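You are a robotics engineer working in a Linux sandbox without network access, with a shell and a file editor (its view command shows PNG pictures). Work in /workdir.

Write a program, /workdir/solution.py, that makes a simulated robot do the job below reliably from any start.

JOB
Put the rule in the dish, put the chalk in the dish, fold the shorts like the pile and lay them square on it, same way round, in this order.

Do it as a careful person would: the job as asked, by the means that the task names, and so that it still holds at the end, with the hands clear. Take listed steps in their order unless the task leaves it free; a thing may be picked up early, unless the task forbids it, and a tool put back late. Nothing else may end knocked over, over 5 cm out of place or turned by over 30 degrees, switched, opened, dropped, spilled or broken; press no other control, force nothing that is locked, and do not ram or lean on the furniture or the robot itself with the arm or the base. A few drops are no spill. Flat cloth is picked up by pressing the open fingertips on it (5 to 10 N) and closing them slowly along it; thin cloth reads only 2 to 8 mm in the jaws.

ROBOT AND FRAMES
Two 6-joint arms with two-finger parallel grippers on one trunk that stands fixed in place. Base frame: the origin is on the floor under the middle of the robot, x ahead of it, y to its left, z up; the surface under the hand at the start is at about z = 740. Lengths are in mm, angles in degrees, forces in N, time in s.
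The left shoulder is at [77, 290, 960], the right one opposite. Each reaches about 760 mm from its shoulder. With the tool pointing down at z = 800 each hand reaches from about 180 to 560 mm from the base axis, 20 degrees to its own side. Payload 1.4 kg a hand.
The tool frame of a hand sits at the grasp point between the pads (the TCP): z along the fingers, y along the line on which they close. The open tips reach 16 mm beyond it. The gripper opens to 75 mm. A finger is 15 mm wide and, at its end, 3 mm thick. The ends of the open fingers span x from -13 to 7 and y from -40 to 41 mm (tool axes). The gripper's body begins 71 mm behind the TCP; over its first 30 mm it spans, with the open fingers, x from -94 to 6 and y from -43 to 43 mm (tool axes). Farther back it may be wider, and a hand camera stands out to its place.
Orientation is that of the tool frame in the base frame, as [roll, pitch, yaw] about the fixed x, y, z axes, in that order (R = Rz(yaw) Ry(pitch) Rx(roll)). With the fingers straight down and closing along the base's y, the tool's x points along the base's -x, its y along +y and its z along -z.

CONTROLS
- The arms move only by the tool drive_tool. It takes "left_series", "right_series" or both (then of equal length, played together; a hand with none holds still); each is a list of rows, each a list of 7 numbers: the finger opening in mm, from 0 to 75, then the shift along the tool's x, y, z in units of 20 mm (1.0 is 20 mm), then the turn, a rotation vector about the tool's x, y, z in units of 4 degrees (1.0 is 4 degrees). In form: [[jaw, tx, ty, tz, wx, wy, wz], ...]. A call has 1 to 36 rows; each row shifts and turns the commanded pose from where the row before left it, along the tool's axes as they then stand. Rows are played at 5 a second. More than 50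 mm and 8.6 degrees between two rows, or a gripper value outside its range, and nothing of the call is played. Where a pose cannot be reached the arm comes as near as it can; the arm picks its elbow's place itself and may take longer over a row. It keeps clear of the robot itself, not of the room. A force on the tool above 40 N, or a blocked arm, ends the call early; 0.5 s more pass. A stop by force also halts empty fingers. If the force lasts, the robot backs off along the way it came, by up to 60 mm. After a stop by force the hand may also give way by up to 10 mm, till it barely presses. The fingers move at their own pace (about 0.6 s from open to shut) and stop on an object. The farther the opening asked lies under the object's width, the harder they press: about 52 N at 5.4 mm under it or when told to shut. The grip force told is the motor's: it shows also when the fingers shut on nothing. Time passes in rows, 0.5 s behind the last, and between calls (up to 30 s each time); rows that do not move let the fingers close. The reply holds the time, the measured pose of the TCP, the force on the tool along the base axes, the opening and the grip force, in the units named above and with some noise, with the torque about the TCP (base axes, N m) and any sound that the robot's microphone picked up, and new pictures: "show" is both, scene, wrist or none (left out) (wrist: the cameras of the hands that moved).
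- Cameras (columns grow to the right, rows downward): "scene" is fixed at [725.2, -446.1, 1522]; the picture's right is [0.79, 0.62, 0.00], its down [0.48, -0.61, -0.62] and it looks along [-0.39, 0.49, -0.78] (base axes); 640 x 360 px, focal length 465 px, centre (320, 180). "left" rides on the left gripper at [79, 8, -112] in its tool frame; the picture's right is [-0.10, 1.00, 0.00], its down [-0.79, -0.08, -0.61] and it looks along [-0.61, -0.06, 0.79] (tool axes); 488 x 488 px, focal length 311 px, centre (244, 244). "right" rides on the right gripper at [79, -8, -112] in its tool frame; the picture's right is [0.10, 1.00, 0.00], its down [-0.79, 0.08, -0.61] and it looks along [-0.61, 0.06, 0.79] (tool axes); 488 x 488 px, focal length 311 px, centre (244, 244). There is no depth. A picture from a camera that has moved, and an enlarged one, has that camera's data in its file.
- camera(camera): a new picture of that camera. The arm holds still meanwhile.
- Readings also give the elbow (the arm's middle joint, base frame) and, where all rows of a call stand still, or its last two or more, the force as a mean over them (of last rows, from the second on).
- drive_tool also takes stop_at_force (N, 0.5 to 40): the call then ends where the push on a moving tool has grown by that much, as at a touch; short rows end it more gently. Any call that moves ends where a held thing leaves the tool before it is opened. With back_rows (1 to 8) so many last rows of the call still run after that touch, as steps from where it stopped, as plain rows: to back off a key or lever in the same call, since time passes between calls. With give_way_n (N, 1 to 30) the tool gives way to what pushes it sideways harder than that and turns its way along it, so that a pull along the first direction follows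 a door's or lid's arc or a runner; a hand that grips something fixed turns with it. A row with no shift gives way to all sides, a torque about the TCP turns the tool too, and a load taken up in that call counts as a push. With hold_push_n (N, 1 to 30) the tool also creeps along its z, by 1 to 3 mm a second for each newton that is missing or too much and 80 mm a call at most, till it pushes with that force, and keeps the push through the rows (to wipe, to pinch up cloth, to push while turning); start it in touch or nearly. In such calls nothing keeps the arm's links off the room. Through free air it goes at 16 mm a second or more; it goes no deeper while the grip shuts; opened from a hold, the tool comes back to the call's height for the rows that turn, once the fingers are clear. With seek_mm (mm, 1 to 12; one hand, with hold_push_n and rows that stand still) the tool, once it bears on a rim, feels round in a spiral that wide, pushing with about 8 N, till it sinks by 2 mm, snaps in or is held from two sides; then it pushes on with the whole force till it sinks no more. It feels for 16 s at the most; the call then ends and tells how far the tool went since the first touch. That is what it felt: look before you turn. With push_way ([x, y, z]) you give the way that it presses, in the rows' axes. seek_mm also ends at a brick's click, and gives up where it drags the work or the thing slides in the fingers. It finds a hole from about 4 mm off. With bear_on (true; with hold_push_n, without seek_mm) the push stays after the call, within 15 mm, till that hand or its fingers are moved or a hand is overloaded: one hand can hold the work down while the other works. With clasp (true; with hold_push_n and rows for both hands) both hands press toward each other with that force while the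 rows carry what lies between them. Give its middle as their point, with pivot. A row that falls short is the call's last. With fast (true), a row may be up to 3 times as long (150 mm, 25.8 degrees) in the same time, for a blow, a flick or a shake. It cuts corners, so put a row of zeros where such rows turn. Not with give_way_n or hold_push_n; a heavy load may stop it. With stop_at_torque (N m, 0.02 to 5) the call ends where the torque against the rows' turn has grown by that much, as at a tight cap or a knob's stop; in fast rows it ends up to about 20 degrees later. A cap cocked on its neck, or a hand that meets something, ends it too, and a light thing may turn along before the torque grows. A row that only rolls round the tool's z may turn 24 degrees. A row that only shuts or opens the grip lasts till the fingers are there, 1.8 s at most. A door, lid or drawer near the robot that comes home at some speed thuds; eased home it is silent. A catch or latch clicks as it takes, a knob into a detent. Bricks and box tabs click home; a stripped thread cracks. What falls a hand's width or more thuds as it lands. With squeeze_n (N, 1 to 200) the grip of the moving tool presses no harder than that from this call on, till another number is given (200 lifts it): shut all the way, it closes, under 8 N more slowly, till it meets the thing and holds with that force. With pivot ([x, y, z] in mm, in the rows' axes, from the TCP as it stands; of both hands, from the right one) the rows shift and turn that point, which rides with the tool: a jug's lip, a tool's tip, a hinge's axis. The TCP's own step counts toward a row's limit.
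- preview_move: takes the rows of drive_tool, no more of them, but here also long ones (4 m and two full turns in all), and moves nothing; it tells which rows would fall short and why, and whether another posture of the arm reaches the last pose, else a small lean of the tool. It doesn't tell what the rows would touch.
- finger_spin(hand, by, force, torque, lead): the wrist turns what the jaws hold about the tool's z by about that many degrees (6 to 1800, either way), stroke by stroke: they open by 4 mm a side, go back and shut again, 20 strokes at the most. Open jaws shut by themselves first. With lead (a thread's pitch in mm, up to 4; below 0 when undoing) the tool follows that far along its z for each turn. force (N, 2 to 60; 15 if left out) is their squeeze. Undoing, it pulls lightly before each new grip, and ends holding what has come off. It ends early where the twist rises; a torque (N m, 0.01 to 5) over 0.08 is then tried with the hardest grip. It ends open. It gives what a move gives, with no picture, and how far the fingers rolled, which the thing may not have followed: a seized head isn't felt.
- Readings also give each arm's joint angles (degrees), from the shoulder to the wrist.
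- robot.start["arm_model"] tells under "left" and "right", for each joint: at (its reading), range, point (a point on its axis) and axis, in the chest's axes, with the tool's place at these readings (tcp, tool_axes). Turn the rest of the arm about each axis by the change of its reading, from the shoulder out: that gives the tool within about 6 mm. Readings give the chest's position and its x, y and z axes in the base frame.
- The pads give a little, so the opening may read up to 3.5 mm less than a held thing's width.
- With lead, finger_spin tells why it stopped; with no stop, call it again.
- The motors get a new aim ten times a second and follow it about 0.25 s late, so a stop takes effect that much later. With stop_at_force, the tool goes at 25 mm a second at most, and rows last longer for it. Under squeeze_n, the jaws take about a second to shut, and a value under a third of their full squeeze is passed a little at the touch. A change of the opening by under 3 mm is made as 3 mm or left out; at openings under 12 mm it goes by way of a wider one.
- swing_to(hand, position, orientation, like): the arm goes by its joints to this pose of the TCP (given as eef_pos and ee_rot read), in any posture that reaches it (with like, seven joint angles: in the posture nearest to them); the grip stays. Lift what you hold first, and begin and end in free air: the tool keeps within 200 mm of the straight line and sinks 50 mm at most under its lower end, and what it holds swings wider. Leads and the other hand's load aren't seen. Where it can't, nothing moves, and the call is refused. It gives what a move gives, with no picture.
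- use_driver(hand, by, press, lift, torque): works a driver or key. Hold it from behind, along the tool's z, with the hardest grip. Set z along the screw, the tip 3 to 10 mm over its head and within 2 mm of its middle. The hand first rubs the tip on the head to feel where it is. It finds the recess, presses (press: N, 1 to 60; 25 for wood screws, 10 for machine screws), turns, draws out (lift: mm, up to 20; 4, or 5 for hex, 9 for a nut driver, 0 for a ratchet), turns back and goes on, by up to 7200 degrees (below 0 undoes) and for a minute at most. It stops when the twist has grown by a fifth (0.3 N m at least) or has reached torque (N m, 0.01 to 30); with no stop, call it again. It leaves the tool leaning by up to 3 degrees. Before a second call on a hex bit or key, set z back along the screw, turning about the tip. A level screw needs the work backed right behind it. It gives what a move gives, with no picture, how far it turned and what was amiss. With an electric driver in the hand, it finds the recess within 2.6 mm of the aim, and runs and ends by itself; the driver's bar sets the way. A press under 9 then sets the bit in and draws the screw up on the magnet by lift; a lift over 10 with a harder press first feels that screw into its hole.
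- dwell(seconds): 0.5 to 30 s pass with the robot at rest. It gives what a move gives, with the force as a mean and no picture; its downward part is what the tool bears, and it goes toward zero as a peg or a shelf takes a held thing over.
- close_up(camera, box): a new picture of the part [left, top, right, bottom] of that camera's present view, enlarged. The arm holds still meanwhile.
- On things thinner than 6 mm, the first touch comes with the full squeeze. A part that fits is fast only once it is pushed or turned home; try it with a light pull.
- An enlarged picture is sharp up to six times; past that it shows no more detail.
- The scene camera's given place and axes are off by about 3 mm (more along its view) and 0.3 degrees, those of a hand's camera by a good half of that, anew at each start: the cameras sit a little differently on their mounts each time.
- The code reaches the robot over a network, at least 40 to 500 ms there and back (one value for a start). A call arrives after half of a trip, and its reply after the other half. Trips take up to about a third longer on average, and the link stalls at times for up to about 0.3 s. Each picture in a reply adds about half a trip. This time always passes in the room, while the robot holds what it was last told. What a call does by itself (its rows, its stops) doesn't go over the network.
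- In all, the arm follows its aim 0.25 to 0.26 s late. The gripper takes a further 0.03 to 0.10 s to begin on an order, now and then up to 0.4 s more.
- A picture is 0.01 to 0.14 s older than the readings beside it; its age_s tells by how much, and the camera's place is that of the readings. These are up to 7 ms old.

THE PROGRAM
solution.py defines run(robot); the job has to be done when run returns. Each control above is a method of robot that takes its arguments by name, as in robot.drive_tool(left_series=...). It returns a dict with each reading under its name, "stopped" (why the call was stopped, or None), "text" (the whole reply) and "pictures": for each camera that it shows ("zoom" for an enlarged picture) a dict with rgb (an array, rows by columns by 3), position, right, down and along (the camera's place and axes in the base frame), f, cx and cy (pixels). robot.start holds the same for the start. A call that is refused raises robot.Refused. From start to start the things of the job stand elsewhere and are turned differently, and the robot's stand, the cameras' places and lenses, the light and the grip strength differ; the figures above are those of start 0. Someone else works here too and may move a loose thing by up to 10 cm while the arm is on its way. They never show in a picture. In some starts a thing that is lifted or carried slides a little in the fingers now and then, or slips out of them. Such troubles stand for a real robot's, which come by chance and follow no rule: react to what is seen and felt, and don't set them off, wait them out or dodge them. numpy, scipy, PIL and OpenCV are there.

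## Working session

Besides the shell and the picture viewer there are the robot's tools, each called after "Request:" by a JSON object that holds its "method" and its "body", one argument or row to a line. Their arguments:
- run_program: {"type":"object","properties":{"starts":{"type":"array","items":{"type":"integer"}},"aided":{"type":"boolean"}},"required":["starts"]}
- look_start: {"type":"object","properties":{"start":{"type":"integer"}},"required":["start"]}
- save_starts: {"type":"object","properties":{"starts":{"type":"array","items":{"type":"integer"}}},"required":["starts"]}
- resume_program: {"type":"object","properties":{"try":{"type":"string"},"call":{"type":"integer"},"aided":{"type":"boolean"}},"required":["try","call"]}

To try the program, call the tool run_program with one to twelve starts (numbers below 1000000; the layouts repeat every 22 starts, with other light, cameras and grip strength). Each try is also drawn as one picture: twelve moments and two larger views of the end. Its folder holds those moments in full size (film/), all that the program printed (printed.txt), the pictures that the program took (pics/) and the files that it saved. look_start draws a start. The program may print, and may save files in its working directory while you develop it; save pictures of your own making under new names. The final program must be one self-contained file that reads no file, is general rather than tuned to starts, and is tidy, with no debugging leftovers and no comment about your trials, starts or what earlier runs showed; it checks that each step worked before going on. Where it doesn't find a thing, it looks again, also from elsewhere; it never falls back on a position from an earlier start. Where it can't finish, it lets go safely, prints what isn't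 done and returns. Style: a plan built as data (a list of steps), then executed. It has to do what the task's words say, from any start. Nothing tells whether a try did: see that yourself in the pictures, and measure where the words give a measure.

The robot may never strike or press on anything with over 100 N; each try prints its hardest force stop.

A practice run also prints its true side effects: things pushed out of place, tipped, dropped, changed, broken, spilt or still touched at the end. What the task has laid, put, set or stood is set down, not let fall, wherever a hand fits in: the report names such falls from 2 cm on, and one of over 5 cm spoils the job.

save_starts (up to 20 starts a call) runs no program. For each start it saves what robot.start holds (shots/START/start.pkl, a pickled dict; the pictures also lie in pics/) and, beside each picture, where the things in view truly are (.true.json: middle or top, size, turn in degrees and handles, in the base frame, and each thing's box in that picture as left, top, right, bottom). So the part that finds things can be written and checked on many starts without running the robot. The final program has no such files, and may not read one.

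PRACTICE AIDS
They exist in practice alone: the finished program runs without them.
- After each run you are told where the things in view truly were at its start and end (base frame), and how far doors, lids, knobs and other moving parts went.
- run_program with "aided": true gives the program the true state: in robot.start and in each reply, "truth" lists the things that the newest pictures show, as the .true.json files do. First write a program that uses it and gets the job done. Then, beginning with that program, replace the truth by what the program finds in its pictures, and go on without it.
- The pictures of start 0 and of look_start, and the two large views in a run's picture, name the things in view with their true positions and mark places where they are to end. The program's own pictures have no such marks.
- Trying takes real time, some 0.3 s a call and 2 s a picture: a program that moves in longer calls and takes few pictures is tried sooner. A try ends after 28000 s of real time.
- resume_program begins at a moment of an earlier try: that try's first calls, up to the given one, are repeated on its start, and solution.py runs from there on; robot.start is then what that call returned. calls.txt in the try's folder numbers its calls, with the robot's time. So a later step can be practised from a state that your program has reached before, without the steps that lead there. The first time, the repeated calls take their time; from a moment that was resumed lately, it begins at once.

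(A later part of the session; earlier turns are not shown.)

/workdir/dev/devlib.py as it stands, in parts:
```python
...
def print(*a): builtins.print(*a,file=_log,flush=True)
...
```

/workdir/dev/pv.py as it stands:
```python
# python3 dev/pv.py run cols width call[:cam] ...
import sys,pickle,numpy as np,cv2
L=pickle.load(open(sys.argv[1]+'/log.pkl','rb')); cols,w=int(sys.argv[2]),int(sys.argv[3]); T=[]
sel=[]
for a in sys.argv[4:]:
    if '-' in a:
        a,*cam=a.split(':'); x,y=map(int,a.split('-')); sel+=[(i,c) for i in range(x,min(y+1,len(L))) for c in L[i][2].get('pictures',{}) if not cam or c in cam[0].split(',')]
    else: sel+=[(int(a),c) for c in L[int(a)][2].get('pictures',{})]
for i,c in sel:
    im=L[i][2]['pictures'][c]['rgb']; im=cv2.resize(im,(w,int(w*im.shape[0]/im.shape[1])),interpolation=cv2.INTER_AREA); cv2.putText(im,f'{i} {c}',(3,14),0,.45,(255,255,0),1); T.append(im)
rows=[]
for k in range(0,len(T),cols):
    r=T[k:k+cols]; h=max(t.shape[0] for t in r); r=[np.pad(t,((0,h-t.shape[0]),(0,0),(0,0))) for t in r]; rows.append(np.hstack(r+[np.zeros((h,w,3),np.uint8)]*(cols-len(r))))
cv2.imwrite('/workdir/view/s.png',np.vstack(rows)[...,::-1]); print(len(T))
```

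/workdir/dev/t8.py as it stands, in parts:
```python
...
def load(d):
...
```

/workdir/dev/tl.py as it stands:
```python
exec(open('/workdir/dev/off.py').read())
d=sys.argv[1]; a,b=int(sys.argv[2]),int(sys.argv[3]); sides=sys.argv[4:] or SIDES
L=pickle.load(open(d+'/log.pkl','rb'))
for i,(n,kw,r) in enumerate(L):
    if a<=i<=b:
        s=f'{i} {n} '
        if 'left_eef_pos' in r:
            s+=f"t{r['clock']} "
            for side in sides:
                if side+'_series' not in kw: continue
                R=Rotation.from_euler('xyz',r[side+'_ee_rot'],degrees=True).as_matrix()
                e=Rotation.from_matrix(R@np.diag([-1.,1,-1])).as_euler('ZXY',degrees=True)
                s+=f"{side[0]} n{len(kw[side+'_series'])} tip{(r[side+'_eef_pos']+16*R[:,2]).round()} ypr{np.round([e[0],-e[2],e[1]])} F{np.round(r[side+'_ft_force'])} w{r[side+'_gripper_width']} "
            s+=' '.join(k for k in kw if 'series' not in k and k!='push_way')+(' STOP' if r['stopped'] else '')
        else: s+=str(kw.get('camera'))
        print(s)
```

Request:
{"method": "run_program", "body": {
  "starts": [18,13,12,0,8,3,15,46],
  "aided": true
}}

```text
start 18: the program ran to its end; ended at 372 s after 198 calls; force stops 1, the hardest at 43 N; side effects: none; picture: runs/038_start18/film.png
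truly, at the start (base frame, mm): rule middle [530.0, 338.0, 751.0], turned 17.0 degrees; crew dish top [345.0, 335.0, 744.0], turned -91.0 degrees; chalk middle [656.0, 228.0, 751.0], turned -162.0 degrees; work shorts middle [518.0, -110.0, 743.0], its own corners (two of the hem, then the upper outer ends) [[309.0, 227.0, 746.0], [253.0, -405.0, 746.0], [741.0, -328.0, 747.0], [775.0, 63.0, 751.0]], the middle of its top edge [759.0, -131.0, 742.0], 100% lying open; dish middle [345.0, 335.0, 754.0], turned -91.0 degrees
truly, at the end (base frame, mm): rule middle [530.0, 338.0, 751.0], turned 17.0 degrees; crew dish top [345.0, 335.0, 744.0], turned -91.0 degrees; chalk middle [656.0, 228.0, 751.0], turned -162.0 degrees; work shorts middle [489.0, -569.0, 784.0], its own corners (two of the hem, then the upper outer ends) [[499.0, -625.0, 775.0], [514.0, -614.0, 774.0], [629.0, -677.0, 771.0], [619.0, -649.0, 794.0]], the middle of its top edge [661.0, -481.0, 775.0], 30% lying open; dish middle [345.0, 335.0, 754.0], turned -91.0 degrees; folded shorts middle [489.0, -597.0, 764.0], turned -97.0 degrees; folded shorts middle [472.0, -589.0, 748.0], turned -100.0 degrees

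start 13: the program ran to its end; ended at 279 s after 123 calls; force stops 0; side effects: none; picture: runs/038_start13/film.png
truly, at the start (base frame, mm): rule middle [511.0, 176.0, 751.0], turned -79.0 degrees; crew dish top [379.0, 224.0, 744.0], turned -97.0 degrees; chalk middle [648.0, 224.0, 751.0], turned 158.0 degrees; work shorts middle [518.0, -210.0, 743.0], its own corners (two of the hem, then the upper outer ends) [[309.0, 127.0, 746.0], [253.0, -505.0, 746.0], [741.0, -429.0, 747.0], [775.0, -37.0, 751.0]], the middle of its top edge [759.0, -231.0, 742.0], 100% lying open; dish middle [379.0, 224.0, 754.0], turned -97.0 degrees
truly, at the end (base frame, mm): rule middle [511.0, 176.0, 751.0], turned -79.0 degrees; crew dish top [379.0, 224.0, 744.0], turned -97.0 degrees; chalk middle [648.0, 224.0, 751.0], turned 158.0 degrees; work shorts middle [537.0, -189.0, 743.0], its own corners (two of the hem, then the upper outer ends) [[345.0, 148.0, 743.0], [268.0, -473.0, 744.0], [757.0, -408.0, 745.0], [778.0, -14.0, 749.0]], the middle of its top edge [773.0, -210.0, 742.0], 99% lying open; dish middle [379.0, 224.0, 754.0], turned -97.0 degrees; folded shorts middle [472.0, -729.0, 764.0], turned -91.0 degrees; folded shorts middle [452.0, -730.0, 748.0], turned -93.0 degrees

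start 12: the program ran to its end; ended at 330 s after 219 calls; force stops 0; side effects: none; picture: runs/038_start12/film.png
truly, at the start (base frame, mm): rule middle [494.0, 162.0, 751.0], turned -37.0 degrees; crew dish top [257.0, 96.0, 744.0], turned -90.0 degrees; chalk middle [501.0, 13.0, 751.0], turned 19.0 degrees; work shorts middle [418.0, -310.0, 743.0], its own corners (two of the hem, then the upper outer ends) [[209.0, 27.0, 746.0], [153.0, -605.0, 746.0], [641.0, -529.0, 747.0], [675.0, -137.0, 751.0]], the middle of its top edge [659.0, -331.0, 742.0], 100% lying open; dish middle [257.0, 96.0, 754.0], turned -90.0 degrees
truly, at the end (base frame, mm): rule middle [494.0, 162.0, 751.0], turned -37.0 degrees; crew dish top [257.0, 96.0, 744.0], turned -90.0 degrees; chalk middle [501.0, 13.0, 751.0], turned 19.0 degrees; work shorts middle [410.0, -832.0, 782.0], its own corners (two of the hem, then the upper outer ends) [[422.0, -943.0, 774.0], [420.0, -1010.0, 752.0], [532.0, -932.0, 767.0], [526.0, -946.0, 787.0]], the middle of its top edge [595.0, -762.0, 791.0], 30% lying open; folded shorts middle [425.0, -818.0, 764.0], turned -108.0 degrees; folded shorts middle [417.0, -802.0, 748.0], turned -110.0 degrees; dish middle [257.0, 96.0, 754.0], turned -90.0 degrees

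start 0: the program ran to its end; ended at 332 s after 202 calls; force stops 0; side effects: none; picture: runs/038_start0/film.png
truly, at the start (base frame, mm): rule middle [520.0, 260.0, 751.0], turned 97.0 degrees; crew dish top [311.0, 161.0, 744.0], turned -105.0 degrees; chalk middle [643.0, 185.0, 751.0], turned -4.0 degrees; work shorts middle [468.0, -260.0, 743.0], its own corners (two of the hem, then the upper outer ends) [[259.0, 77.0, 746.0], [203.0, -555.0, 746.0], [691.0, -479.0, 747.0], [725.0, -87.0, 751.0]], the middle of its top edge [709.0, -281.0, 742.0], 100% lying open; dish middle [311.0, 161.0, 754.0], turned -105.0 degrees
truly, at the end (base frame, mm): rule middle [520.0, 260.0, 751.0], turned 97.0 degrees; crew dish top [311.0, 161.0, 744.0], turned -105.0 degrees; chalk middle [643.0, 185.0, 751.0], turned -4.0 degrees; work shorts middle [370.0, -756.0, 782.0], its own corners (two of the hem, then the upper outer ends) [[432.0, -893.0, 773.0], [449.0, -922.0, 774.0], [527.0, -813.0, 774.0], [519.0, -819.0, 793.0]], the middle of its top edge [526.0, -627.0, 789.0], 31% lying open; folded shorts middle [391.0, -780.0, 764.0], turned -86.0 degrees; dish middle [311.0, 161.0, 754.0], turned -105.0 degrees; folded shorts middle [372.0, -780.0, 748.0], turned -88.0 degrees

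start 8: the program ran to its end; ended at 257 s after 121 calls; force stops 0; side effects: none; picture: runs/038_start8/film.png
truly, at the start (base frame, mm): rule middle [501.0, 187.0, 751.0], turned -96.0 degrees; crew dish top [354.0, 227.0, 744.0], turned -69.0 degrees; chalk middle [657.0, 239.0, 751.0], turned 46.0 degrees; work shorts middle [518.0, -210.0, 743.0], its own corners (two of the hem, then the upper outer ends) [[309.0, 127.0, 746.0], [253.0, -505.0, 746.0], [741.0, -429.0, 747.0], [775.0, -37.0, 751.0]], the middle of its top edge [759.0, -231.0, 742.0], 100% lying open; dish middle [354.0, 227.0, 754.0], turned -69.0 degrees
truly, at the end (base frame, mm): rule middle [501.0, 187.0, 751.0], turned -96.0 degrees; crew dish top [354.0, 227.0, 744.0], turned -69.0 degrees; chalk middle [657.0, 239.0, 751.0], turned 46.0 degrees; work shorts middle [536.0, -189.0, 743.0], its own corners (two of the hem, then the upper outer ends) [[342.0, 147.0, 744.0], [268.0, -474.0, 744.0], [758.0, -407.0, 745.0], [779.0, -13.0, 749.0]], the middle of its top edge [773.0, -209.0, 742.0], 99% lying open; dish middle [354.0, 227.0, 754.0], turned -69.0 degrees; folded shorts middle [456.0, -749.0, 764.0], turned -89.0 degrees; folded shorts middle [437.0, -752.0, 748.0], turned -91.0 degrees

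start 3: the program ran to its end; ended at 355 s after 195 calls; force stops 0; side effects: none; picture: runs/038_start3/film.png
truly, at the start (base frame, mm): rule middle [464.0, 37.0, 751.0], turned 145.0 degrees; crew dish top [281.0, 158.0, 744.0], turned -112.0 degrees; chalk middle [546.0, 201.0, 751.0], turned -170.0 degrees; work shorts middle [418.0, -310.0, 743.0], its own corners (two of the hem, then the upper outer ends) [[209.0, 27.0, 746.0], [153.0, -605.0, 746.0], [641.0, -529.0, 747.0], [675.0, -137.0, 751.0]], the middle of its top edge [659.0, -331.0, 742.0], 100% lying open; dish middle [281.0, 158.0, 754.0], turned -112.0 degrees
truly, at the end (base frame, mm): rule middle [464.0, 37.0, 751.0], turned 145.0 degrees; crew dish top [281.0, 158.0, 744.0], turned -112.0 degrees; chalk middle [546.0, 201.0, 751.0], turned -170.0 degrees; work shorts middle [388.0, -759.0, 780.0], its own corners (two of the hem, then the upper outer ends) [[437.0, -877.0, 774.0], [485.0, -899.0, 775.0], [557.0, -792.0, 773.0], [533.0, -828.0, 782.0]], the middle of its top edge [533.0, -633.0, 795.0], 32% lying open; folded shorts middle [414.0, -811.0, 764.0], turned -84.0 degrees; dish middle [281.0, 158.0, 754.0], turned -112.0 degrees; folded shorts middle [395.0, -811.0, 748.0], turned -87.0 degrees

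start 15: the program ran to its end; ended at 360 s after 200 calls; force stops 0; side effects: none; picture: runs/038_start15/film.png
truly, at the start (base frame, mm): rule middle [545.0, 255.0, 751.0], turned 124.0 degrees; crew dish top [301.0, 183.0, 744.0], turned -90.0 degrees; chalk middle [520.0, 63.0, 751.0], turned -24.0 degrees; work shorts middle [468.0, -260.0, 743.0], its own corners (two of the hem, then the upper outer ends) [[259.0, 77.0, 746.0], [203.0, -555.0, 746.0], [691.0, -479.0, 747.0], [725.0, -87.0, 751.0]], the middle of its top edge [709.0, -281.0, 742.0], 100% lying open; dish middle [301.0, 183.0, 754.0], turned -90.0 degrees
truly, at the end (base frame, mm): rule middle [545.0, 255.0, 751.0], turned 124.0 degrees; crew dish top [301.0, 183.0, 744.0], turned -90.0 degrees; chalk middle [520.0, 63.0, 751.0], turned -24.0 degrees; work shorts middle [417.0, -770.0, 782.0], its own corners (two of the hem, then the upper outer ends) [[488.0, -915.0, 773.0], [511.0, -921.0, 770.0], [580.0, -806.0, 773.0], [562.0, -829.0, 791.0]], the middle of its top edge [558.0, -634.0, 795.0], 30% lying open; folded shorts middle [427.0, -799.0, 764.0], turned -90.0 degrees; dish middle [301.0, 183.0, 754.0], turned -90.0 degrees; folded shorts middle [409.0, -800.0, 748.0], turned -92.0 degrees

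start 46: the program ran to its end; ended at 364 s after 194 calls; force stops 0; side effects: none; picture: runs/038_start46/film.png
truly, at the start (base frame, mm): rule middle [495.0, 193.0, 751.0], turned -60.0 degrees; crew dish top [293.0, 205.0, 744.0], turned -95.0 degrees; chalk middle [626.0, 181.0, 751.0], turned 99.0 degrees; work shorts middle [468.0, -260.0, 743.0], its own corners (two of the hem, then the upper outer ends) [[259.0, 77.0, 746.0], [203.0, -555.0, 746.0], [691.0, -479.0, 747.0], [725.0, -87.0, 751.0]], the middle of its top edge [709.0, -281.0, 742.0], 100% lying open; dish middle [293.0, 205.0, 754.0], turned -95.0 degrees
truly, at the end (base frame, mm): rule middle [495.0, 193.0, 751.0], turned -60.0 degrees; crew dish top [293.0, 205.0, 744.0], turned -95.0 degrees; chalk middle [626.0, 181.0, 751.0], turned 99.0 degrees; work shorts middle [463.0, -730.0, 782.0], its own corners (two of the hem, then the upper outer ends) [[548.0, -863.0, 773.0], [569.0, -879.0, 768.0], [626.0, -759.0, 769.0], [618.0, -759.0, 794.0]], the middle of its top edge [587.0, -570.0, 776.0], 31% lying open; dish middle [293.0, 205.0, 754.0], turned -95.0 degrees; folded shorts middle [465.0, -765.0, 764.0], turned -87.0 degrees; folded shorts middle [452.0, -760.0, 748.0], turned -87.0 degrees
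```

```bash
cd /workdir && grep -H -E "TUNE|need|result|LAID|Failed|  ! |halved \[" runs/038*/my.txt | sed -e 's/runs.038_start//; s/.my.txt//; s/np.float64//g' | cut -c1-300
```

```text
0:TUNE {'bulge': 0.4, 'left': (-8, -1, 0), 'right': (12, -8, 0), 'rr': -30, 'h': 26, 'lift': 120, 'sway': 20, 'crease': 0, 'goal': (-3, -8)}
0:   need right [0. 0.] Grip(along=(215.6228329743521), frame=F(417.4 -256.2 -5.1))
0:   need left [-0.7 -7.5] Grip(along=(-132.33354787798893), frame=F(417.4 -256.2 -5.1))
0:   need left [0. 0.] Grip(along=(-132.33354787798893), frame=F(425.3 -262.3 -3.3))
0:  ! call 99 stopped in row 2 (left hand): the arm was blocked (arm near the other arm); the commanded pose is now the measured one []
0:S1 result hem [16.9  2.8] waist [-7.9 -3.4] z [760. 742. 744. 763.] top 770.0
0:halved [-188.8 -316.7] [298.1  -6.7] [(-12.111964588606707), (-9.952850564600258), (-8.26879730451907)]
0:S2 result F(732.0 -65.0 -2.7) corners [[-98, -302], [0, 0], [-261, 5], [-274, -258]] own [[-124, -291], [-98, -302], [0, -189], [-5, -192]] top 786.0
0:LAID corners [[-291, -264], [-91, -304], [6, -13], [-262, 8]] own [[-106, -274], [-91, -304], [-6, -201], [-14, -206], [6, -15]] z [773, 774, 774, 793, 789] top 806.0 | seen [  5.3 -12.2] -6.3 pile est [-1.1 -5.7] -0.2 275
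12:TUNE {'bulge': 0.4, 'left': (-8, -1, 0), 'right': (12, -8, 0), 'rr': -30, 'h': 26, 'lift': 150, 'sway': 20, 'crease': 0, 'goal': (-3, -8)}
12:   need right [0. 0.] Grip(along=(213.37737663191734), frame=F(363.8 -306.1 -4.7))
12:   need left [ -1.5 -18.5] Grip(along=(-131.08435009595746), frame=F(363.8 -306.1 -4.7))
12:  ! call 65 None ["left hand out of reach, approached as far as the arm can: row 2 (row 2: the arm would meet the robot's body; short by 0.0 mm and 0.0 degrees)"]
12:   need left [0. 0.] Grip(along=(-131.08435009595746), frame=F(371.7 -317.1 -1.3))
12:  ! call 100 None ['left hand out of reach, approached as far as the arm can: row 1 (row 1: the arm would meet the other arm; short by 8.0 mm and 0.0 degrees)']
12:S1 result hem [14.1 -2.5] waist [-2.9 -2.1] z [757. 742. 743. 766.] top 770.0
12:halved [-189.8 -325.4] [299.   -7.3] [(-14.696788921972061), (-10.154421745810504), (-8.898815617162406)]
12:S2 result F(733.0 -64.0 -5.6) corners [[-50, -282], [0, 0], [-249, -1], [-233, -274]] own [[-76, -291], [-50, -282], [0, -186], [3, -193]] top 793.0
12:LAID corners [[-84, -343], [5, -48], [-246, -40], [-280, -310]] own [[-103, -278], [-84, -343], [-2, -234], [-3, -249], [5, -53]] z [774, 752, 767, 787, 791] top 804.0 | seen [ -2.2 -21.3] -2.2 pile est [-10.   -7.9] 0.2 261
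13:TUNE {'bulge': 0.4, 'left': (-8, -1, 0), 'right': (12, -8, 0), 'rr': -30, 'h': 26, 'lift': 150, 'sway': 0, 'crease': 0, 'goal': (-3, -8)}
13:   need right [-22.9 -10.1] Grip(along=(217.17058013765842), frame=F(462.6 -207.2 -5.0))
13:   need right [-13.7  -6.1] Grip(along=(217.17058013765842), frame=F(454.4 -208.6 -4.8))
13:   need right [-18.3  -8.1] Grip(along=(217.17058013765842), frame=F(459.7 -206.7 -4.7))
13:   need right [-32.  -14.2] Grip(along=(217.17058013765842), frame=F(466.9 -200.6 -5.4))
13:   need right [-18.2  -8.3] Grip(along=(217.17058013765842), frame=F(478.5 -220.6 0.5))
13:    raise Failed(f'the {side} hand finds no room at the side of the shorts')
13:<run_path>.Failed: the right hand finds no room at the side of the shorts
15:TUNE {'bulge': 0.4, 'left': (-8, -1, 0), 'right': (12, -8, 0), 'rr': -30, 'h': 26, 'lift': 120, 'sway': 20, 'crease': 0, 'goal': (-3, -8)}
15:   need right [0. 0.] Grip(along=(215.43686465232804), frame=F(419.0 -255.9 -5.1))
15:   need left [0. 0.] Grip(along=(-130.79339576249035), frame=F(419.0 -255.9 -5.1))
15:  ! call 88 None ['right hand out of reach, approached as far as the arm can: row 1 (row 1: the arm would meet the other arm; short by 5.0 mm and 0.0 degrees)']
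15:  ! call 89 None ['left hand out of reach, approached as far as the arm can: row 1 (row 1: the arm would meet the other arm; short by 17.0 mm and 3.0 degrees)']
15:  ! call 92 None ['left hand out of reach, approached as far as the arm can: row 5 (row 5: the arm is stretched; short by 4.0 mm and 0.0 degrees)']
15:S1 result hem [10.7  8.4] waist [-13.8  -6.5] z [758. 742. 743. 762.] top 768.0
15:halved [-187.  -314.2] [302.8 -11.3] [(-15.665109667496413), (-13.246199514669314), (-12.119340581926071)]
15:S2 result F(718.0 -75.0 -4.2) corners [[-68, -278], [1, 5], [-263, 2], [-264, -251]] own [[-93, -292], [-68, -278], [0, -179], [-10, -192]] top 788.0
15:LAID corners [[-256, -274], [-55, -280], [-8, 14], [-275, -18]] own [[-78, -274], [-55, -280], [14, -166], [-4, -188], [-8, 6]] z [773, 770, 773, 791, 795] top 814.0 | seen [-11.6   7.2] 2.3 pile est [0.8 0.7] 0.7 274
18:TUNE {'bulge': 0.4, 'left': (-8, -1, 0), 'right': (12, -8, 0), 'rr': -30, 'h': 26, 'lift': 120, 'sway': 0, 'crease': 0, 'goal': (-3, -8)}
18:   need right [-68.8 -40.8] Grip(along=(218.05268150186515), frame=F(465.4 -105.7 -5.2))
18:  ! call 69 stopped in row 6 (right hand): the force on the tool passed its limit at 43 N (the readings are from after the stop); the commanded pose is now the measured one []
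18:   need right [0. 0.] Grip(along=(218.05268150186515), frame=F(460.2 -178.4 12.8))
18:   need left [0. 0.] Grip(along=(-129.63861334605915), frame=F(465.4 -105.7 -5.2))
18:  ! call 99 stopped in row 2 (right hand): the arm was blocked (forearm on the other arm); the commanded pose is now the measured one ['left hand out of reach, approached as far as the arm can: row 1 (row 1: the arm would meet the other arm; short by 20.0 mm and 0.0 degrees)', 'right hand out of 
18:  ! call 103 None ['left hand out of reach, approached as far as the arm can: row 7 (row 7: the arm is stretched; short by 10.0 mm and 0.0 degrees)']
18:S1 result hem [58.2 23.5] waist [-16.8  25.1] z [759. 743. 745. 760.] top 788.0
18:halved [-186.  -314.1] [305.4  10.5] [(9.360411118428821), (8.81993875589853), (4.556006083365811)]
18:S2 result F(765.0 -104.0 -7.2) corners [[-90, -299], [0, 8], [-273, 9], [-252, -269]] own [[-159, -199], [-90, -299], [0, -199], [-12, -171]] top 800.0
18:LAID corners [[10, -221], [17, -16], [-251, -3], [-262, -289]] own [[-126, -185], [-112, -172], [10, -221], [-4, -194], [18, -22]] z [775, 774, 771, 794, 775] top 820.0 | seen [ 10.3 -14. ] -6.1 pile est [ 2.2 -4.6] -0.4 276
3:TUNE {'bulge': 0.4, 'left': (-8, -1, 0), 'right': (12, -8, 0), 'rr': -30, 'h': 26, 'lift': 150, 'sway': 20, 'crease': 0, 'goal': (-3, -8)}
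3:   need right [0. 0.] Grip(along=(216.850827672072), frame=F(364.9 -309.8 -4.9))
3:   need left [0. 0.] Grip(along=(-130.50524538486226), frame=F(364.9 -309.8 -4.9))
3:  ! call 88 stopped in row 2 (left hand): the arm was blocked (arm near the other arm); the commanded pose is now the measured one []
3:S1 result hem [17.4 13.8] waist [-3.1  2.9] z [769. 742. 744. 763.] top 769.0
3:halved [-185.7 -317.9] [304.1  -5.1] [(-12.482491161470447), (-10.336705003722368), (-6.768277736770072)]
3:S2 result F(724.0 -58.0 -0.9) corners [[-101, -288], [0, 1], [-265, 8], [-267, -266]] own [[-132, -300], [-101, -288], [0, -187], [-14, -193]] top 783.0
3:LAID corners [[-298, -248], [-78, -253], [1, 19], [-274, 28]] own [[-123, -227], [-78, -253], [5, -155], [-22, -188], [-2, 6]] z [774, 775, 773, 782, 795] top 797.0 | seen [-1.8 19.8] -1.4 pile est [  0.2 -10. ] -1.0 276
46:TUNE {'bulge': 0.4, 'left': (-8, -1, 0), 'right': (12, -8, 0), 'rr': -30, 'h': 26, 'lift': 120, 'sway': 0, 'crease': 0, 'goal': (-3, -8)}
46:   need right [0. 0.] Grip(along=(217.65721661042284), frame=F(414.7 -257.6 -5.2))
46:   need left [0. 0.] Grip(along=(-130.6151011218496), frame=F(414.7 -257.6 -5.2))
46:S1 result hem [20.4 15.8] waist [-7.4  8.7] z [770. 743. 744. 766.] top 770.0
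46:halved [-187.1 -315.9] [296.3   0.4] [(-8.574873678613827), (-4.579411158468705), (-2.7175371658301706)]
46:S2 result F(732.0 -42.0 -3.2) corners [[-71, -295], [0, 0], [-260, -3], [-264, -264]] own [[-109, -307], [-71, -295], [0, -195], [-3, -189]] top 782.0
46:LAID corners [[-245, -277], [-41, -278], [-7, 30], [-273, -10]] own [[-61, -261], [-41, -278], [22, -161], [14, -161], [-7, 30]] z [773, 768, 769, 794, 776] top 804.0 | seen [-3.1  7.4] 1.0 pile est [-2.  13.8] 3.5 275
8:TUNE {'bulge': 0.4, 'left': (-8, -1, 0), 'right': (12, -8, 0), 'rr': -30, 'h': 26, 'lift': 150, 'sway': 0, 'crease': 0, 'goal': (-3, -8)}
8:   need right [-22.9 -10. ] Grip(along=(217.47259665910855), frame=F(464.0 -206.9 -5.2))
8:   need right [-9.1 -4.1] Grip(along=(217.47259665910855), frame=F(445.9 -205.7 -5.1))
8:   need right [-22.8 -10.2] Grip(along=(217.47259665910855), frame=F(457.9 -203.9 -4.9))
8:   need right [-27.4 -12.3] Grip(along=(217.47259665910855), frame=F(465.7 -200.5 -4.9))
8:   need right [-22.7 -10.4] Grip(along=(217.47259665910855), frame=F(476.4 -212.9 -0.5))
8:    raise Failed(f'the {side} hand finds no room at the side of the shorts')
8:<run_path>.Failed: the right hand finds no room at the side of the shorts
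```

```bash
cd /workdir && python3 - <<'E'
import pickle
L=pickle.load(open('dev/layouts.pkl','rb'))
for k in (0,3,12,15,2,18): print(k,L[k]['pile1'],L[k]['pile0'])
E
python3 dev/tl.py runs/038_start13 60 86 right | cut -c1-170; python3 dev/tl.py runs/038_start18 60 76 right | cut -c1-170
```

```text
0 (391.0, -780.0, -86.0) (372.0, -780.0, -88.0)
3 (414.0, -811.0, -84.0) (395.0, -811.0, -87.0)
12 (425.0, -818.0, -108.0) (417.0, -802.0, -110.0)
15 (430.0, -796.0, -89.0) (410.0, -799.0, -91.0)
2 (474.0, -753.0, -83.0) (456.0, -753.0, -86.0)
18 (489.0, -597.0, -97.0) (472.0, -589.0, -100.0)
60 drive_tool t132.7 r n10 tip[ 652. -341.  937.] ypr[109. -46. -19.] F[-8. -3.  1.] w75.0 
61 camera right
62 drive_tool t138.6 r n24 tip[ 269. -611.  987.] ypr[-50.  16.  -4.] F[ 3. -2. -0.] w75.0 
63 drive_tool t144.2 r n24 tip[640. -33. 852.] ypr[23. 41. -0.] F[-9. -4. -0.] w75.0 
64 drive_tool t146.1 r n6 tip[658. -25. 772.] ypr[23. 41. -0.] F[-9. -4.  1.] w75.0 
65 drive_tool t147.4 r n3 tip[658. -24. 762.] ypr[23. 41. -0.] F[-9. -4.  2.] w75.0 hold_push_n
66 drive_tool t148.8 r n3 tip[661. -23. 756.] ypr[23. 42. -0.] F[-10.  -5.   6.] w75.0 hold_push_n
67 drive_tool t150.1 r n3 tip[665. -22. 755.] ypr[23. 43. -0.] F[-8. -3.  9.] w75.0 hold_push_n
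68 drive_tool t152.2 r n7 tip[653. -26. 756.] ypr[23. 49. -0.] F[6. 3. 6.] w75.0 hold_push_n
69 drive_tool t153.9 r n5 tip[637. -34. 755.] ypr[23. 51.  0.] F[6. 3. 7.] w75.0 hold_push_n
70 drive_tool t155.1 r n2 tip[632. -36. 755.] ypr[23. 52.  0.] F[6. 3. 8.] w75.0 hold_push_n
71 drive_tool t157.4 r n8 tip[636. -34. 789.] ypr[23. 53.  0.] F[ 7.  2. -2.] w75.0 
72 drive_tool t161.8 r n18 tip[605. -84. 866.] ypr[-89. -36.  27.] F[ 6.  2. -3.] w75.0 
73 camera right
74 drive_tool t166.5 r n18 tip[ 278. -607.  951.] ypr[-52.  16.  -1.] F[ 3. -4.  1.] w75.0 
75 drive_tool t172.1 r n24 tip[632. -34. 816.] ypr[24. 39. -0.] F[-8. -4.  0.] w75.0 
76 drive_tool t174.0 r n6 tip[665. -18. 754.] ypr[24. 43. -0.] F[-8. -3. 11.] w75.0 
77 drive_tool t175.5 r n4 tip[657. -23. 757.] ypr[23. 43. -0.] F[8. 3. 5.] w75.0 
78 drive_tool t177.0 r n4 tip[649. -26. 758.] ypr[23. 42. -0.] F[5. 2. 0.] w75.0 
79 drive_tool t178.4 r n3 tip[649. -26. 755.] ypr[23. 42. -0.] F[-1.  0.  6.] w75.0 hold_push_n
80 drive_tool t180.1 r n5 tip[639. -31. 756.] ypr[23. 46. -0.] F[6. 3. 6.] w75.0 hold_push_n
81 drive_tool t181.4 r n3 tip[629. -35. 755.] ypr[23. 48. -0.] F[6. 2. 7.] w75.0 hold_push_n
82 drive_tool t182.3 r n1 tip[626. -37. 755.] ypr[23. 48. -0.] F[5. 4. 6.] w75.0 hold_push_n
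83 drive_tool t184.5 r n7 tip[620. -42. 793.] ypr[23. 49. -0.] F[ 0.  1. -3.] w75.0 
84 drive_tool t188.9 r n18 tip[593. -86. 873.] ypr[-89. -36.  27.] F[ 2.  0. -2.] w75.0 
85 camera right
86 drive_tool t193.5 r n18 tip[ 265. -612.  956.] ypr[-52.  16.  -2.] F[ 2. -4.  2.] w75.0 
60 drive_tool t123.9 r n15 tip[ 273. -612.  987.] ypr[-51.  16.  -0.] F[ 3. -4.  2.] w75.0 
61 drive_tool t130.4 r n27 tip[614.  39. 859.] ypr[32. 44.  0.] F[2. 1. 1.] w75.0 
62 drive_tool t132.3 r n6 tip[631.  50. 777.] ypr[31. 44.  0.] F[3. 2. 1.] w75.0 
63 drive_tool t133.6 r n3 tip[633.  50. 768.] ypr[31. 44.  0.] F[-9. -5.  2.] w75.0 hold_push_n
64 drive_tool t135.1 r n3 tip[634.  51. 761.] ypr[31. 44.  0.] F[-6. -3.  5.] w75.0 hold_push_n
65 drive_tool t136.5 r n3 tip[638.  54. 760.] ypr[31. 46.  0.] F[-8. -5.  9.] w75.0 hold_push_n
66 drive_tool t140.5 r n16 tip[592.  27. 759.] ypr[31. 55.  1.] F[4. 3. 8.] w75.0 hold_push_n
67 drive_tool t142.6 r n7 tip[561.   8. 759.] ypr[31. 56.  1.] F[ 4.  3. 10.] w75.0 hold_push_n
68 drive_tool t143.5 r n1 tip[558.   6. 759.] ypr[31. 56.  1.] F[ 5.  3. 10.] w75.0 hold_push_n
69 drive_tool t145.3 r n9 tip[576.  15. 763.] ypr[31. 60.  1.] F[-2.  0. 16.] w75.0  STOP
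70 drive_tool t149.8 r n18 tip[537.  33. 906.] ypr[139. -28. -26.] F[ 4.  5. -1.] w75.0 
71 camera right
72 drive_tool t156.3 r n27 tip[ 267. -613.  987.] ypr[-49.  16.  -3.] F[ 2. -4.  1.] w75.0 
73 camera scene
74 close_up scene
75 drive_tool t157.8 
76 drive_tool t159.8 
```

```bash
cd /workdir && for s in 12 46 3; do echo == $s; grep -E "tow|track" runs/038_start$s/my.txt | tail -22 | cut -c1-200 | sed 's/sd \[[^]]*\]//'; done
```

```text
== 12
   tow 164 grip [-233.8 -231.2] to go 699 angle 27.4 end 0.0
   track 168 F(642.5 -146.3 27.4) -> F(629.9 -147.6 29.6)  z 748.3 truth [[-85, -297], [-59, -299], [8, -186], [7, -194], [7, 0]]
   tow 168 grip [-233.9 -231.1] to go 621 angle 35.2 end 0.0
   track 172 F(622.2 -201.4 35.2) -> F(615.8 -208.6 37.0)  z 752.8 truth [[-90, -294], [-65, -297], [6, -182], [4, -190], [4, 4]]
   tow 172 grip [-236.5 -228.4] to go 551 angle 39.5 end 0.0
   track 176 F(620.3 -260.6 39.5) -> F(599.4 -272.2 42.3)  z 747.9 truth [[-115, -307], [-91, -315], [2, -192], [1, -201], [3, -6]]
   tow 176 grip [-232.3 -226. ] to go 487 angle 42.5 end 0.0
   track 180 F(607.2 -326.3 42.5) -> F(589.9 -342.3 37.8)  z 748.2 truth [[-149, -340], [-114, -346], [8, -232], [10, -240], [13, -47]]
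   tow 180 grip [-223.9 -234. ] to go 422 angle 40.6 end 0.0
   track 184 F(603.9 -378.1 40.6) -> F(602.9 -378.2 36.5)  z 747.8 truth [[-240, -322], [-188, -358], [-30, -279], [-27, -286], [0, -96]]
   tow 184 grip [-217.6 -239.6] to go 368 angle 33.6 end 0.0
   track 188 F(623.1 -437.7 33.6) -> F(621.1 -438.7 32.8)  z 747.7 truth [[-243, -296], [-208, -338], [-38, -279], [-36, -287], [9, -99]]
   tow 188 grip [-212.1 -244.4] to go 308 angle 23.8 end 0.0
   track 192 F(633.0 -493.8 23.8) -> F(644.8 -488.6 24.6)  z 747.9 truth [[-219, -293], [-214, -348], [-55, -290], [-54, -299], [16, -117]]
   tow 192 grip [-215.7 -252.7] to go 254 angle 11.2 end 0.0
   track 196 F(652.6 -549.6 11.2) -> F(673.4 -545.4 13.0)  z 748.1 truth [[-180, -280], [-157, -359], [-47, -276], [-48, -288], [20, -103]]
   tow 196 grip [-232.8 -256.5] to go 212 angle -2.7 end -0.0
   track 200 F(679.2 -604.0 -2.7) -> F(675.4 -603.3 -3.3)  z 748.0 truth [[-101, -277], [-93, -347], [-4, -248], [-2, -261], [35, -68]]
   tow 200 grip [-234.7 -254.8] to go 159 angle -14.6 end -0.0
   tow 201 grip [-234.7 -254.8] to go 103 angle -20.0 end -0.1
   tow 202 grip [-234.7 -254.8] to go 68 angle -18.0 end -0.3
   track 217 F(594.2 -714.6 -17.8) -> F(585.7 -734.2 -20.0)  z 793.8 truth [[-83, -252], [-62, -316], [17, -204], [16, -219], [18, -23]]
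== 46
   track 123 F(591.0 -586.7 5.1) -> F(589.8 -586.0 5.5)  z 762.0 truth [[-287, 315], [-309, 302], [183, 345], [177, 355], [211, 539]]
   track 144 F(733.2 -31.6 -4.0) -> F(732.7 -47.0 -4.4)  z 749.9 truth [[-104, -304], [-67, -292], [3, -190], [-1, -185], [-1, 5]]
   tow 144 grip [-239. -241.] to go 675 angle 7.3 end 0.0
   track 148 F(690.3 -70.8 7.3) -> F(684.4 -59.7 9.7)  z 750.6 truth [[-107, -303], [-71, -293], [2, -193], [-3, -187], [1, 3]]
   tow 148 grip [-243.8 -243.8] to go 605 angle 18.3 end 0.0
   track 152 F(650.8 -97.4 18.3) -> F(648.2 -95.2 20.1)  z 750.9 truth [[-110, -303], [-73, -294], [0, -191], [-5, -184], [-3, 4]]
   tow 152 grip [-246.1 -242.6] to go 538 angle 25.9 end 0.0
   track 156 F(627.1 -138.5 25.9) -> F(612.0 -138.9 28.7)  z 750.8 truth [[-115, -304], [-76, -297], [2, -193], [-4, -186], [-2, 3]]
   tow 156 grip [-246.6 -242.2] to go 477 angle 33.9 end 0.0
   track 160 F(597.1 -193.9 33.9) -> F(575.0 -215.9 38.4)  z 748.9 truth [[-146, -300], [-98, -300], [4, -190], [-2, -183], [1, 5]]
   tow 160 grip [-248.8 -239.9] to go 409 angle 40.3 end 0.0
   track 164 F(577.8 -263.6 40.3) -> F(550.7 -296.2 45.6)  z 749.1 truth [[-148, -295], [-109, -300], [2, -192], [-3, -184], [2, 4]]
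   tow 164 grip [-250.7 -237.9] to go 337 angle 43.3 end 0.0
   track 168 F(560.5 -325.7 43.3) -> F(562.0 -353.5 42.1)  z 748.9 truth [[-125, -298], [-93, -301], [5, -191], [0, -184], [5, 4]]
   tow 168 grip [-246.4 -234.8] to go 269 angle 38.7 end 0.0
   track 172 F(575.9 -393.6 38.7) -> F(594.7 -406.3 33.7)  z 749.8 truth [[-113, -284], [-88, -297], [-1, -193], [-5, -188], [-2, 3]]
   tow 172 grip [-238.7 -229.2] to go 194 angle 25.9 end 0.0
   track 176 F(606.1 -465.2 25.9) -> F(615.5 -459.2 23.4)  z 748.7 truth [[-97, -269], [-70, -288], [-2, -188], [-2, -185], [0, 6]]
   tow 176 grip [-242.9 -237.7] to go 143 angle 12.3 end -0.0
   tow 177 grip [-242.9 -237.7] to go 90 angle 3.9 end -0.2
   tow 178 grip [-242.9 -237.7] to go 64 angle 5.8 end -0.7
   track 192 F(592.8 -585.8 6.5) -> F(588.8 -578.7 7.5)  z 782.5 truth [[-78, -276], [-59, -295], [13, -184], [5, -183], [-1, 9]]
== 3
   tow 141 grip [-255.5 -223.5] to go 720 angle 6.3 end 0.0
   track 145 F(690.0 -77.1 6.3) -> F(698.2 -60.8 7.0)  z 749.0 truth [[-124, -289], [-92, -286], [3, -186], [-12, -196], [2, -3]]
   tow 145 grip [-268.4 -235.4] to go 679 angle 16.3 end 0.0
   track 149 F(655.1 -95.5 16.3) -> F(650.3 -93.4 16.9)  z 747.6 truth [[-119, -288], [-88, -287], [5, -185], [-10, -196], [3, -4]]
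   tow 149 grip [-268.2 -235.7] to go 609 angle 24.0 end 0.0
   track 153 F(622.1 -137.0 24.0) -> F(614.4 -134.6 25.6)  z 750.0 truth [[-121, -288], [-90, -287], [4, -185], [-11, -196], [2, -4]]
   tow 153 grip [-268.6 -235.2] to go 543 angle 30.0 end 0.0
   track 157 F(595.1 -178.1 30.0) -> F(585.9 -185.7 31.3)  z 749.1 truth [[-123, -289], [-90, -286], [4, -186], [-11, -196], [1, -4]]
   tow 157 grip [-268.8 -234.9] to go 487 angle 34.7 end 0.0
   track 161 F(574.0 -240.0 34.7) -> F(590.7 -264.0 36.0)  z 748.4 truth [[-191, -282], [-139, -284], [-36, -181], [-50, -191], [-44, 2]]
   tow 161 grip [-273.5 -228.4] to go 412 angle 34.1 end 0.0
   track 165 F(582.3 -318.4 34.1) -> F(596.4 -339.1 35.9)  z 748.4 truth [[-234, -270], [-171, -284], [-52, -176], [-64, -185], [-73, 6]]
   tow 165 grip [-279.8 -220.3] to go 333 angle 31.1 end 0.0
   track 169 F(587.2 -385.8 31.1) -> F(593.4 -396.1 32.6)  z 747.9 truth [[-207, -251], [-163, -282], [-50, -178], [-62, -187], [-67, 4]]
   tow 169 grip [-279.3 -208.8] to go 264 angle 28.6 end 0.0
   track 173 F(582.7 -456.6 28.6) -> F(585.0 -460.7 28.6)  z 748.0 truth [[-172, -236], [-153, -266], [-43, -180], [-56, -193], [-45, 1]]
   tow 173 grip [-283.6 -203. ] to go 204 angle 22.2 end 0.0
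   track 177 F(579.0 -521.5 22.2) -> F(557.0 -518.3 20.6)  z 748.9 truth [[-120, -239], [-95, -264], [-2, -175], [-18, -193], [-1, 2]]
   tow 177 grip [-279.7 -208.3] to go 153 angle 21.5 end 0.1
   tow 178 grip [-279.7 -208.3] to go 94 angle 14.6 end 0.1
   tow 179 grip [-279.7 -208.3] to go 53 angle 5.1 end 0.1
   track 193 F(536.9 -648.7 5.0) -> F(533.4 -629.2 3.5)  z 777.8 truth [[-112, -241], [-65, -266], [13, -164], [-13, -198], [-1, -4]]
```

```bash
cd /workdir && python3 dev/pv.py runs/038_start46 4 400 156-176:scene 180-186:zoom 192-194:right; cp view/s.png view/s1.png; python3 dev/pv.py runs/038_start12 4 400 176-200:left 203-212:zoom 217-219:right;  python3 dev/tl.py runs/038_start46 168 184 right | cut -c1-150
```

```text
9
9
168 camera scene
169 drive_tool t325.8 r n5 tip[ 536. -729.  846.] ypr[-53.  29.  50.] F[-2.  4.  0.] w8.8 
170 drive_tool t327.0 
171 camera left
172 camera scene
173 drive_tool t329.9 r n5 tip[ 497. -775.  821.] ypr[-67.  24.  52.] F[-4. 10.  0.] w8.8 
174 drive_tool t332.2 
175 camera left
176 camera scene
177 drive_tool t335.1 r n5 tip[ 442. -809.  813.] ypr[-79.  17.  53.] F[2. 1. 1.] w8.8 
178 drive_tool t336.5 r n3 tip[ 406. -821.  805.] ypr[-88.  10.  53.] F[ 0.  6. -1.] w8.8 
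179 drive_tool t338.2 r n4 tip[ 389. -857.  800.] ypr[-87.  18.  53.] F[-2.  9.  2.] w8.8 
180 drive_tool t339.8 r n4 tip[ 390. -859.  800.] ypr[-87.  19.  53.] F[-2. 10.  2.] w8.8 
181 drive_tool t341.5 r n4 tip[ 387. -863.  802.] ypr[-86.  19.  53.] F[-2. 10.  2.] w8.8 
182 drive_tool t343.1 r n4 tip[ 384. -864.  800.] ypr[-87.  19.  52.] F[ 2. -9. -2.] w39.6 
183 drive_tool t345.1 r n5 tip[ 335. -850.  902.] ypr[-87.  20.  51.] F[ 0. -1. -2.] w39.6 
184 drive_tool t350.0 r n20 tip[ 273. -604.  977.] ypr[-54.  13.  -2.] F[ 3. -5.  1.] w74.8 
```

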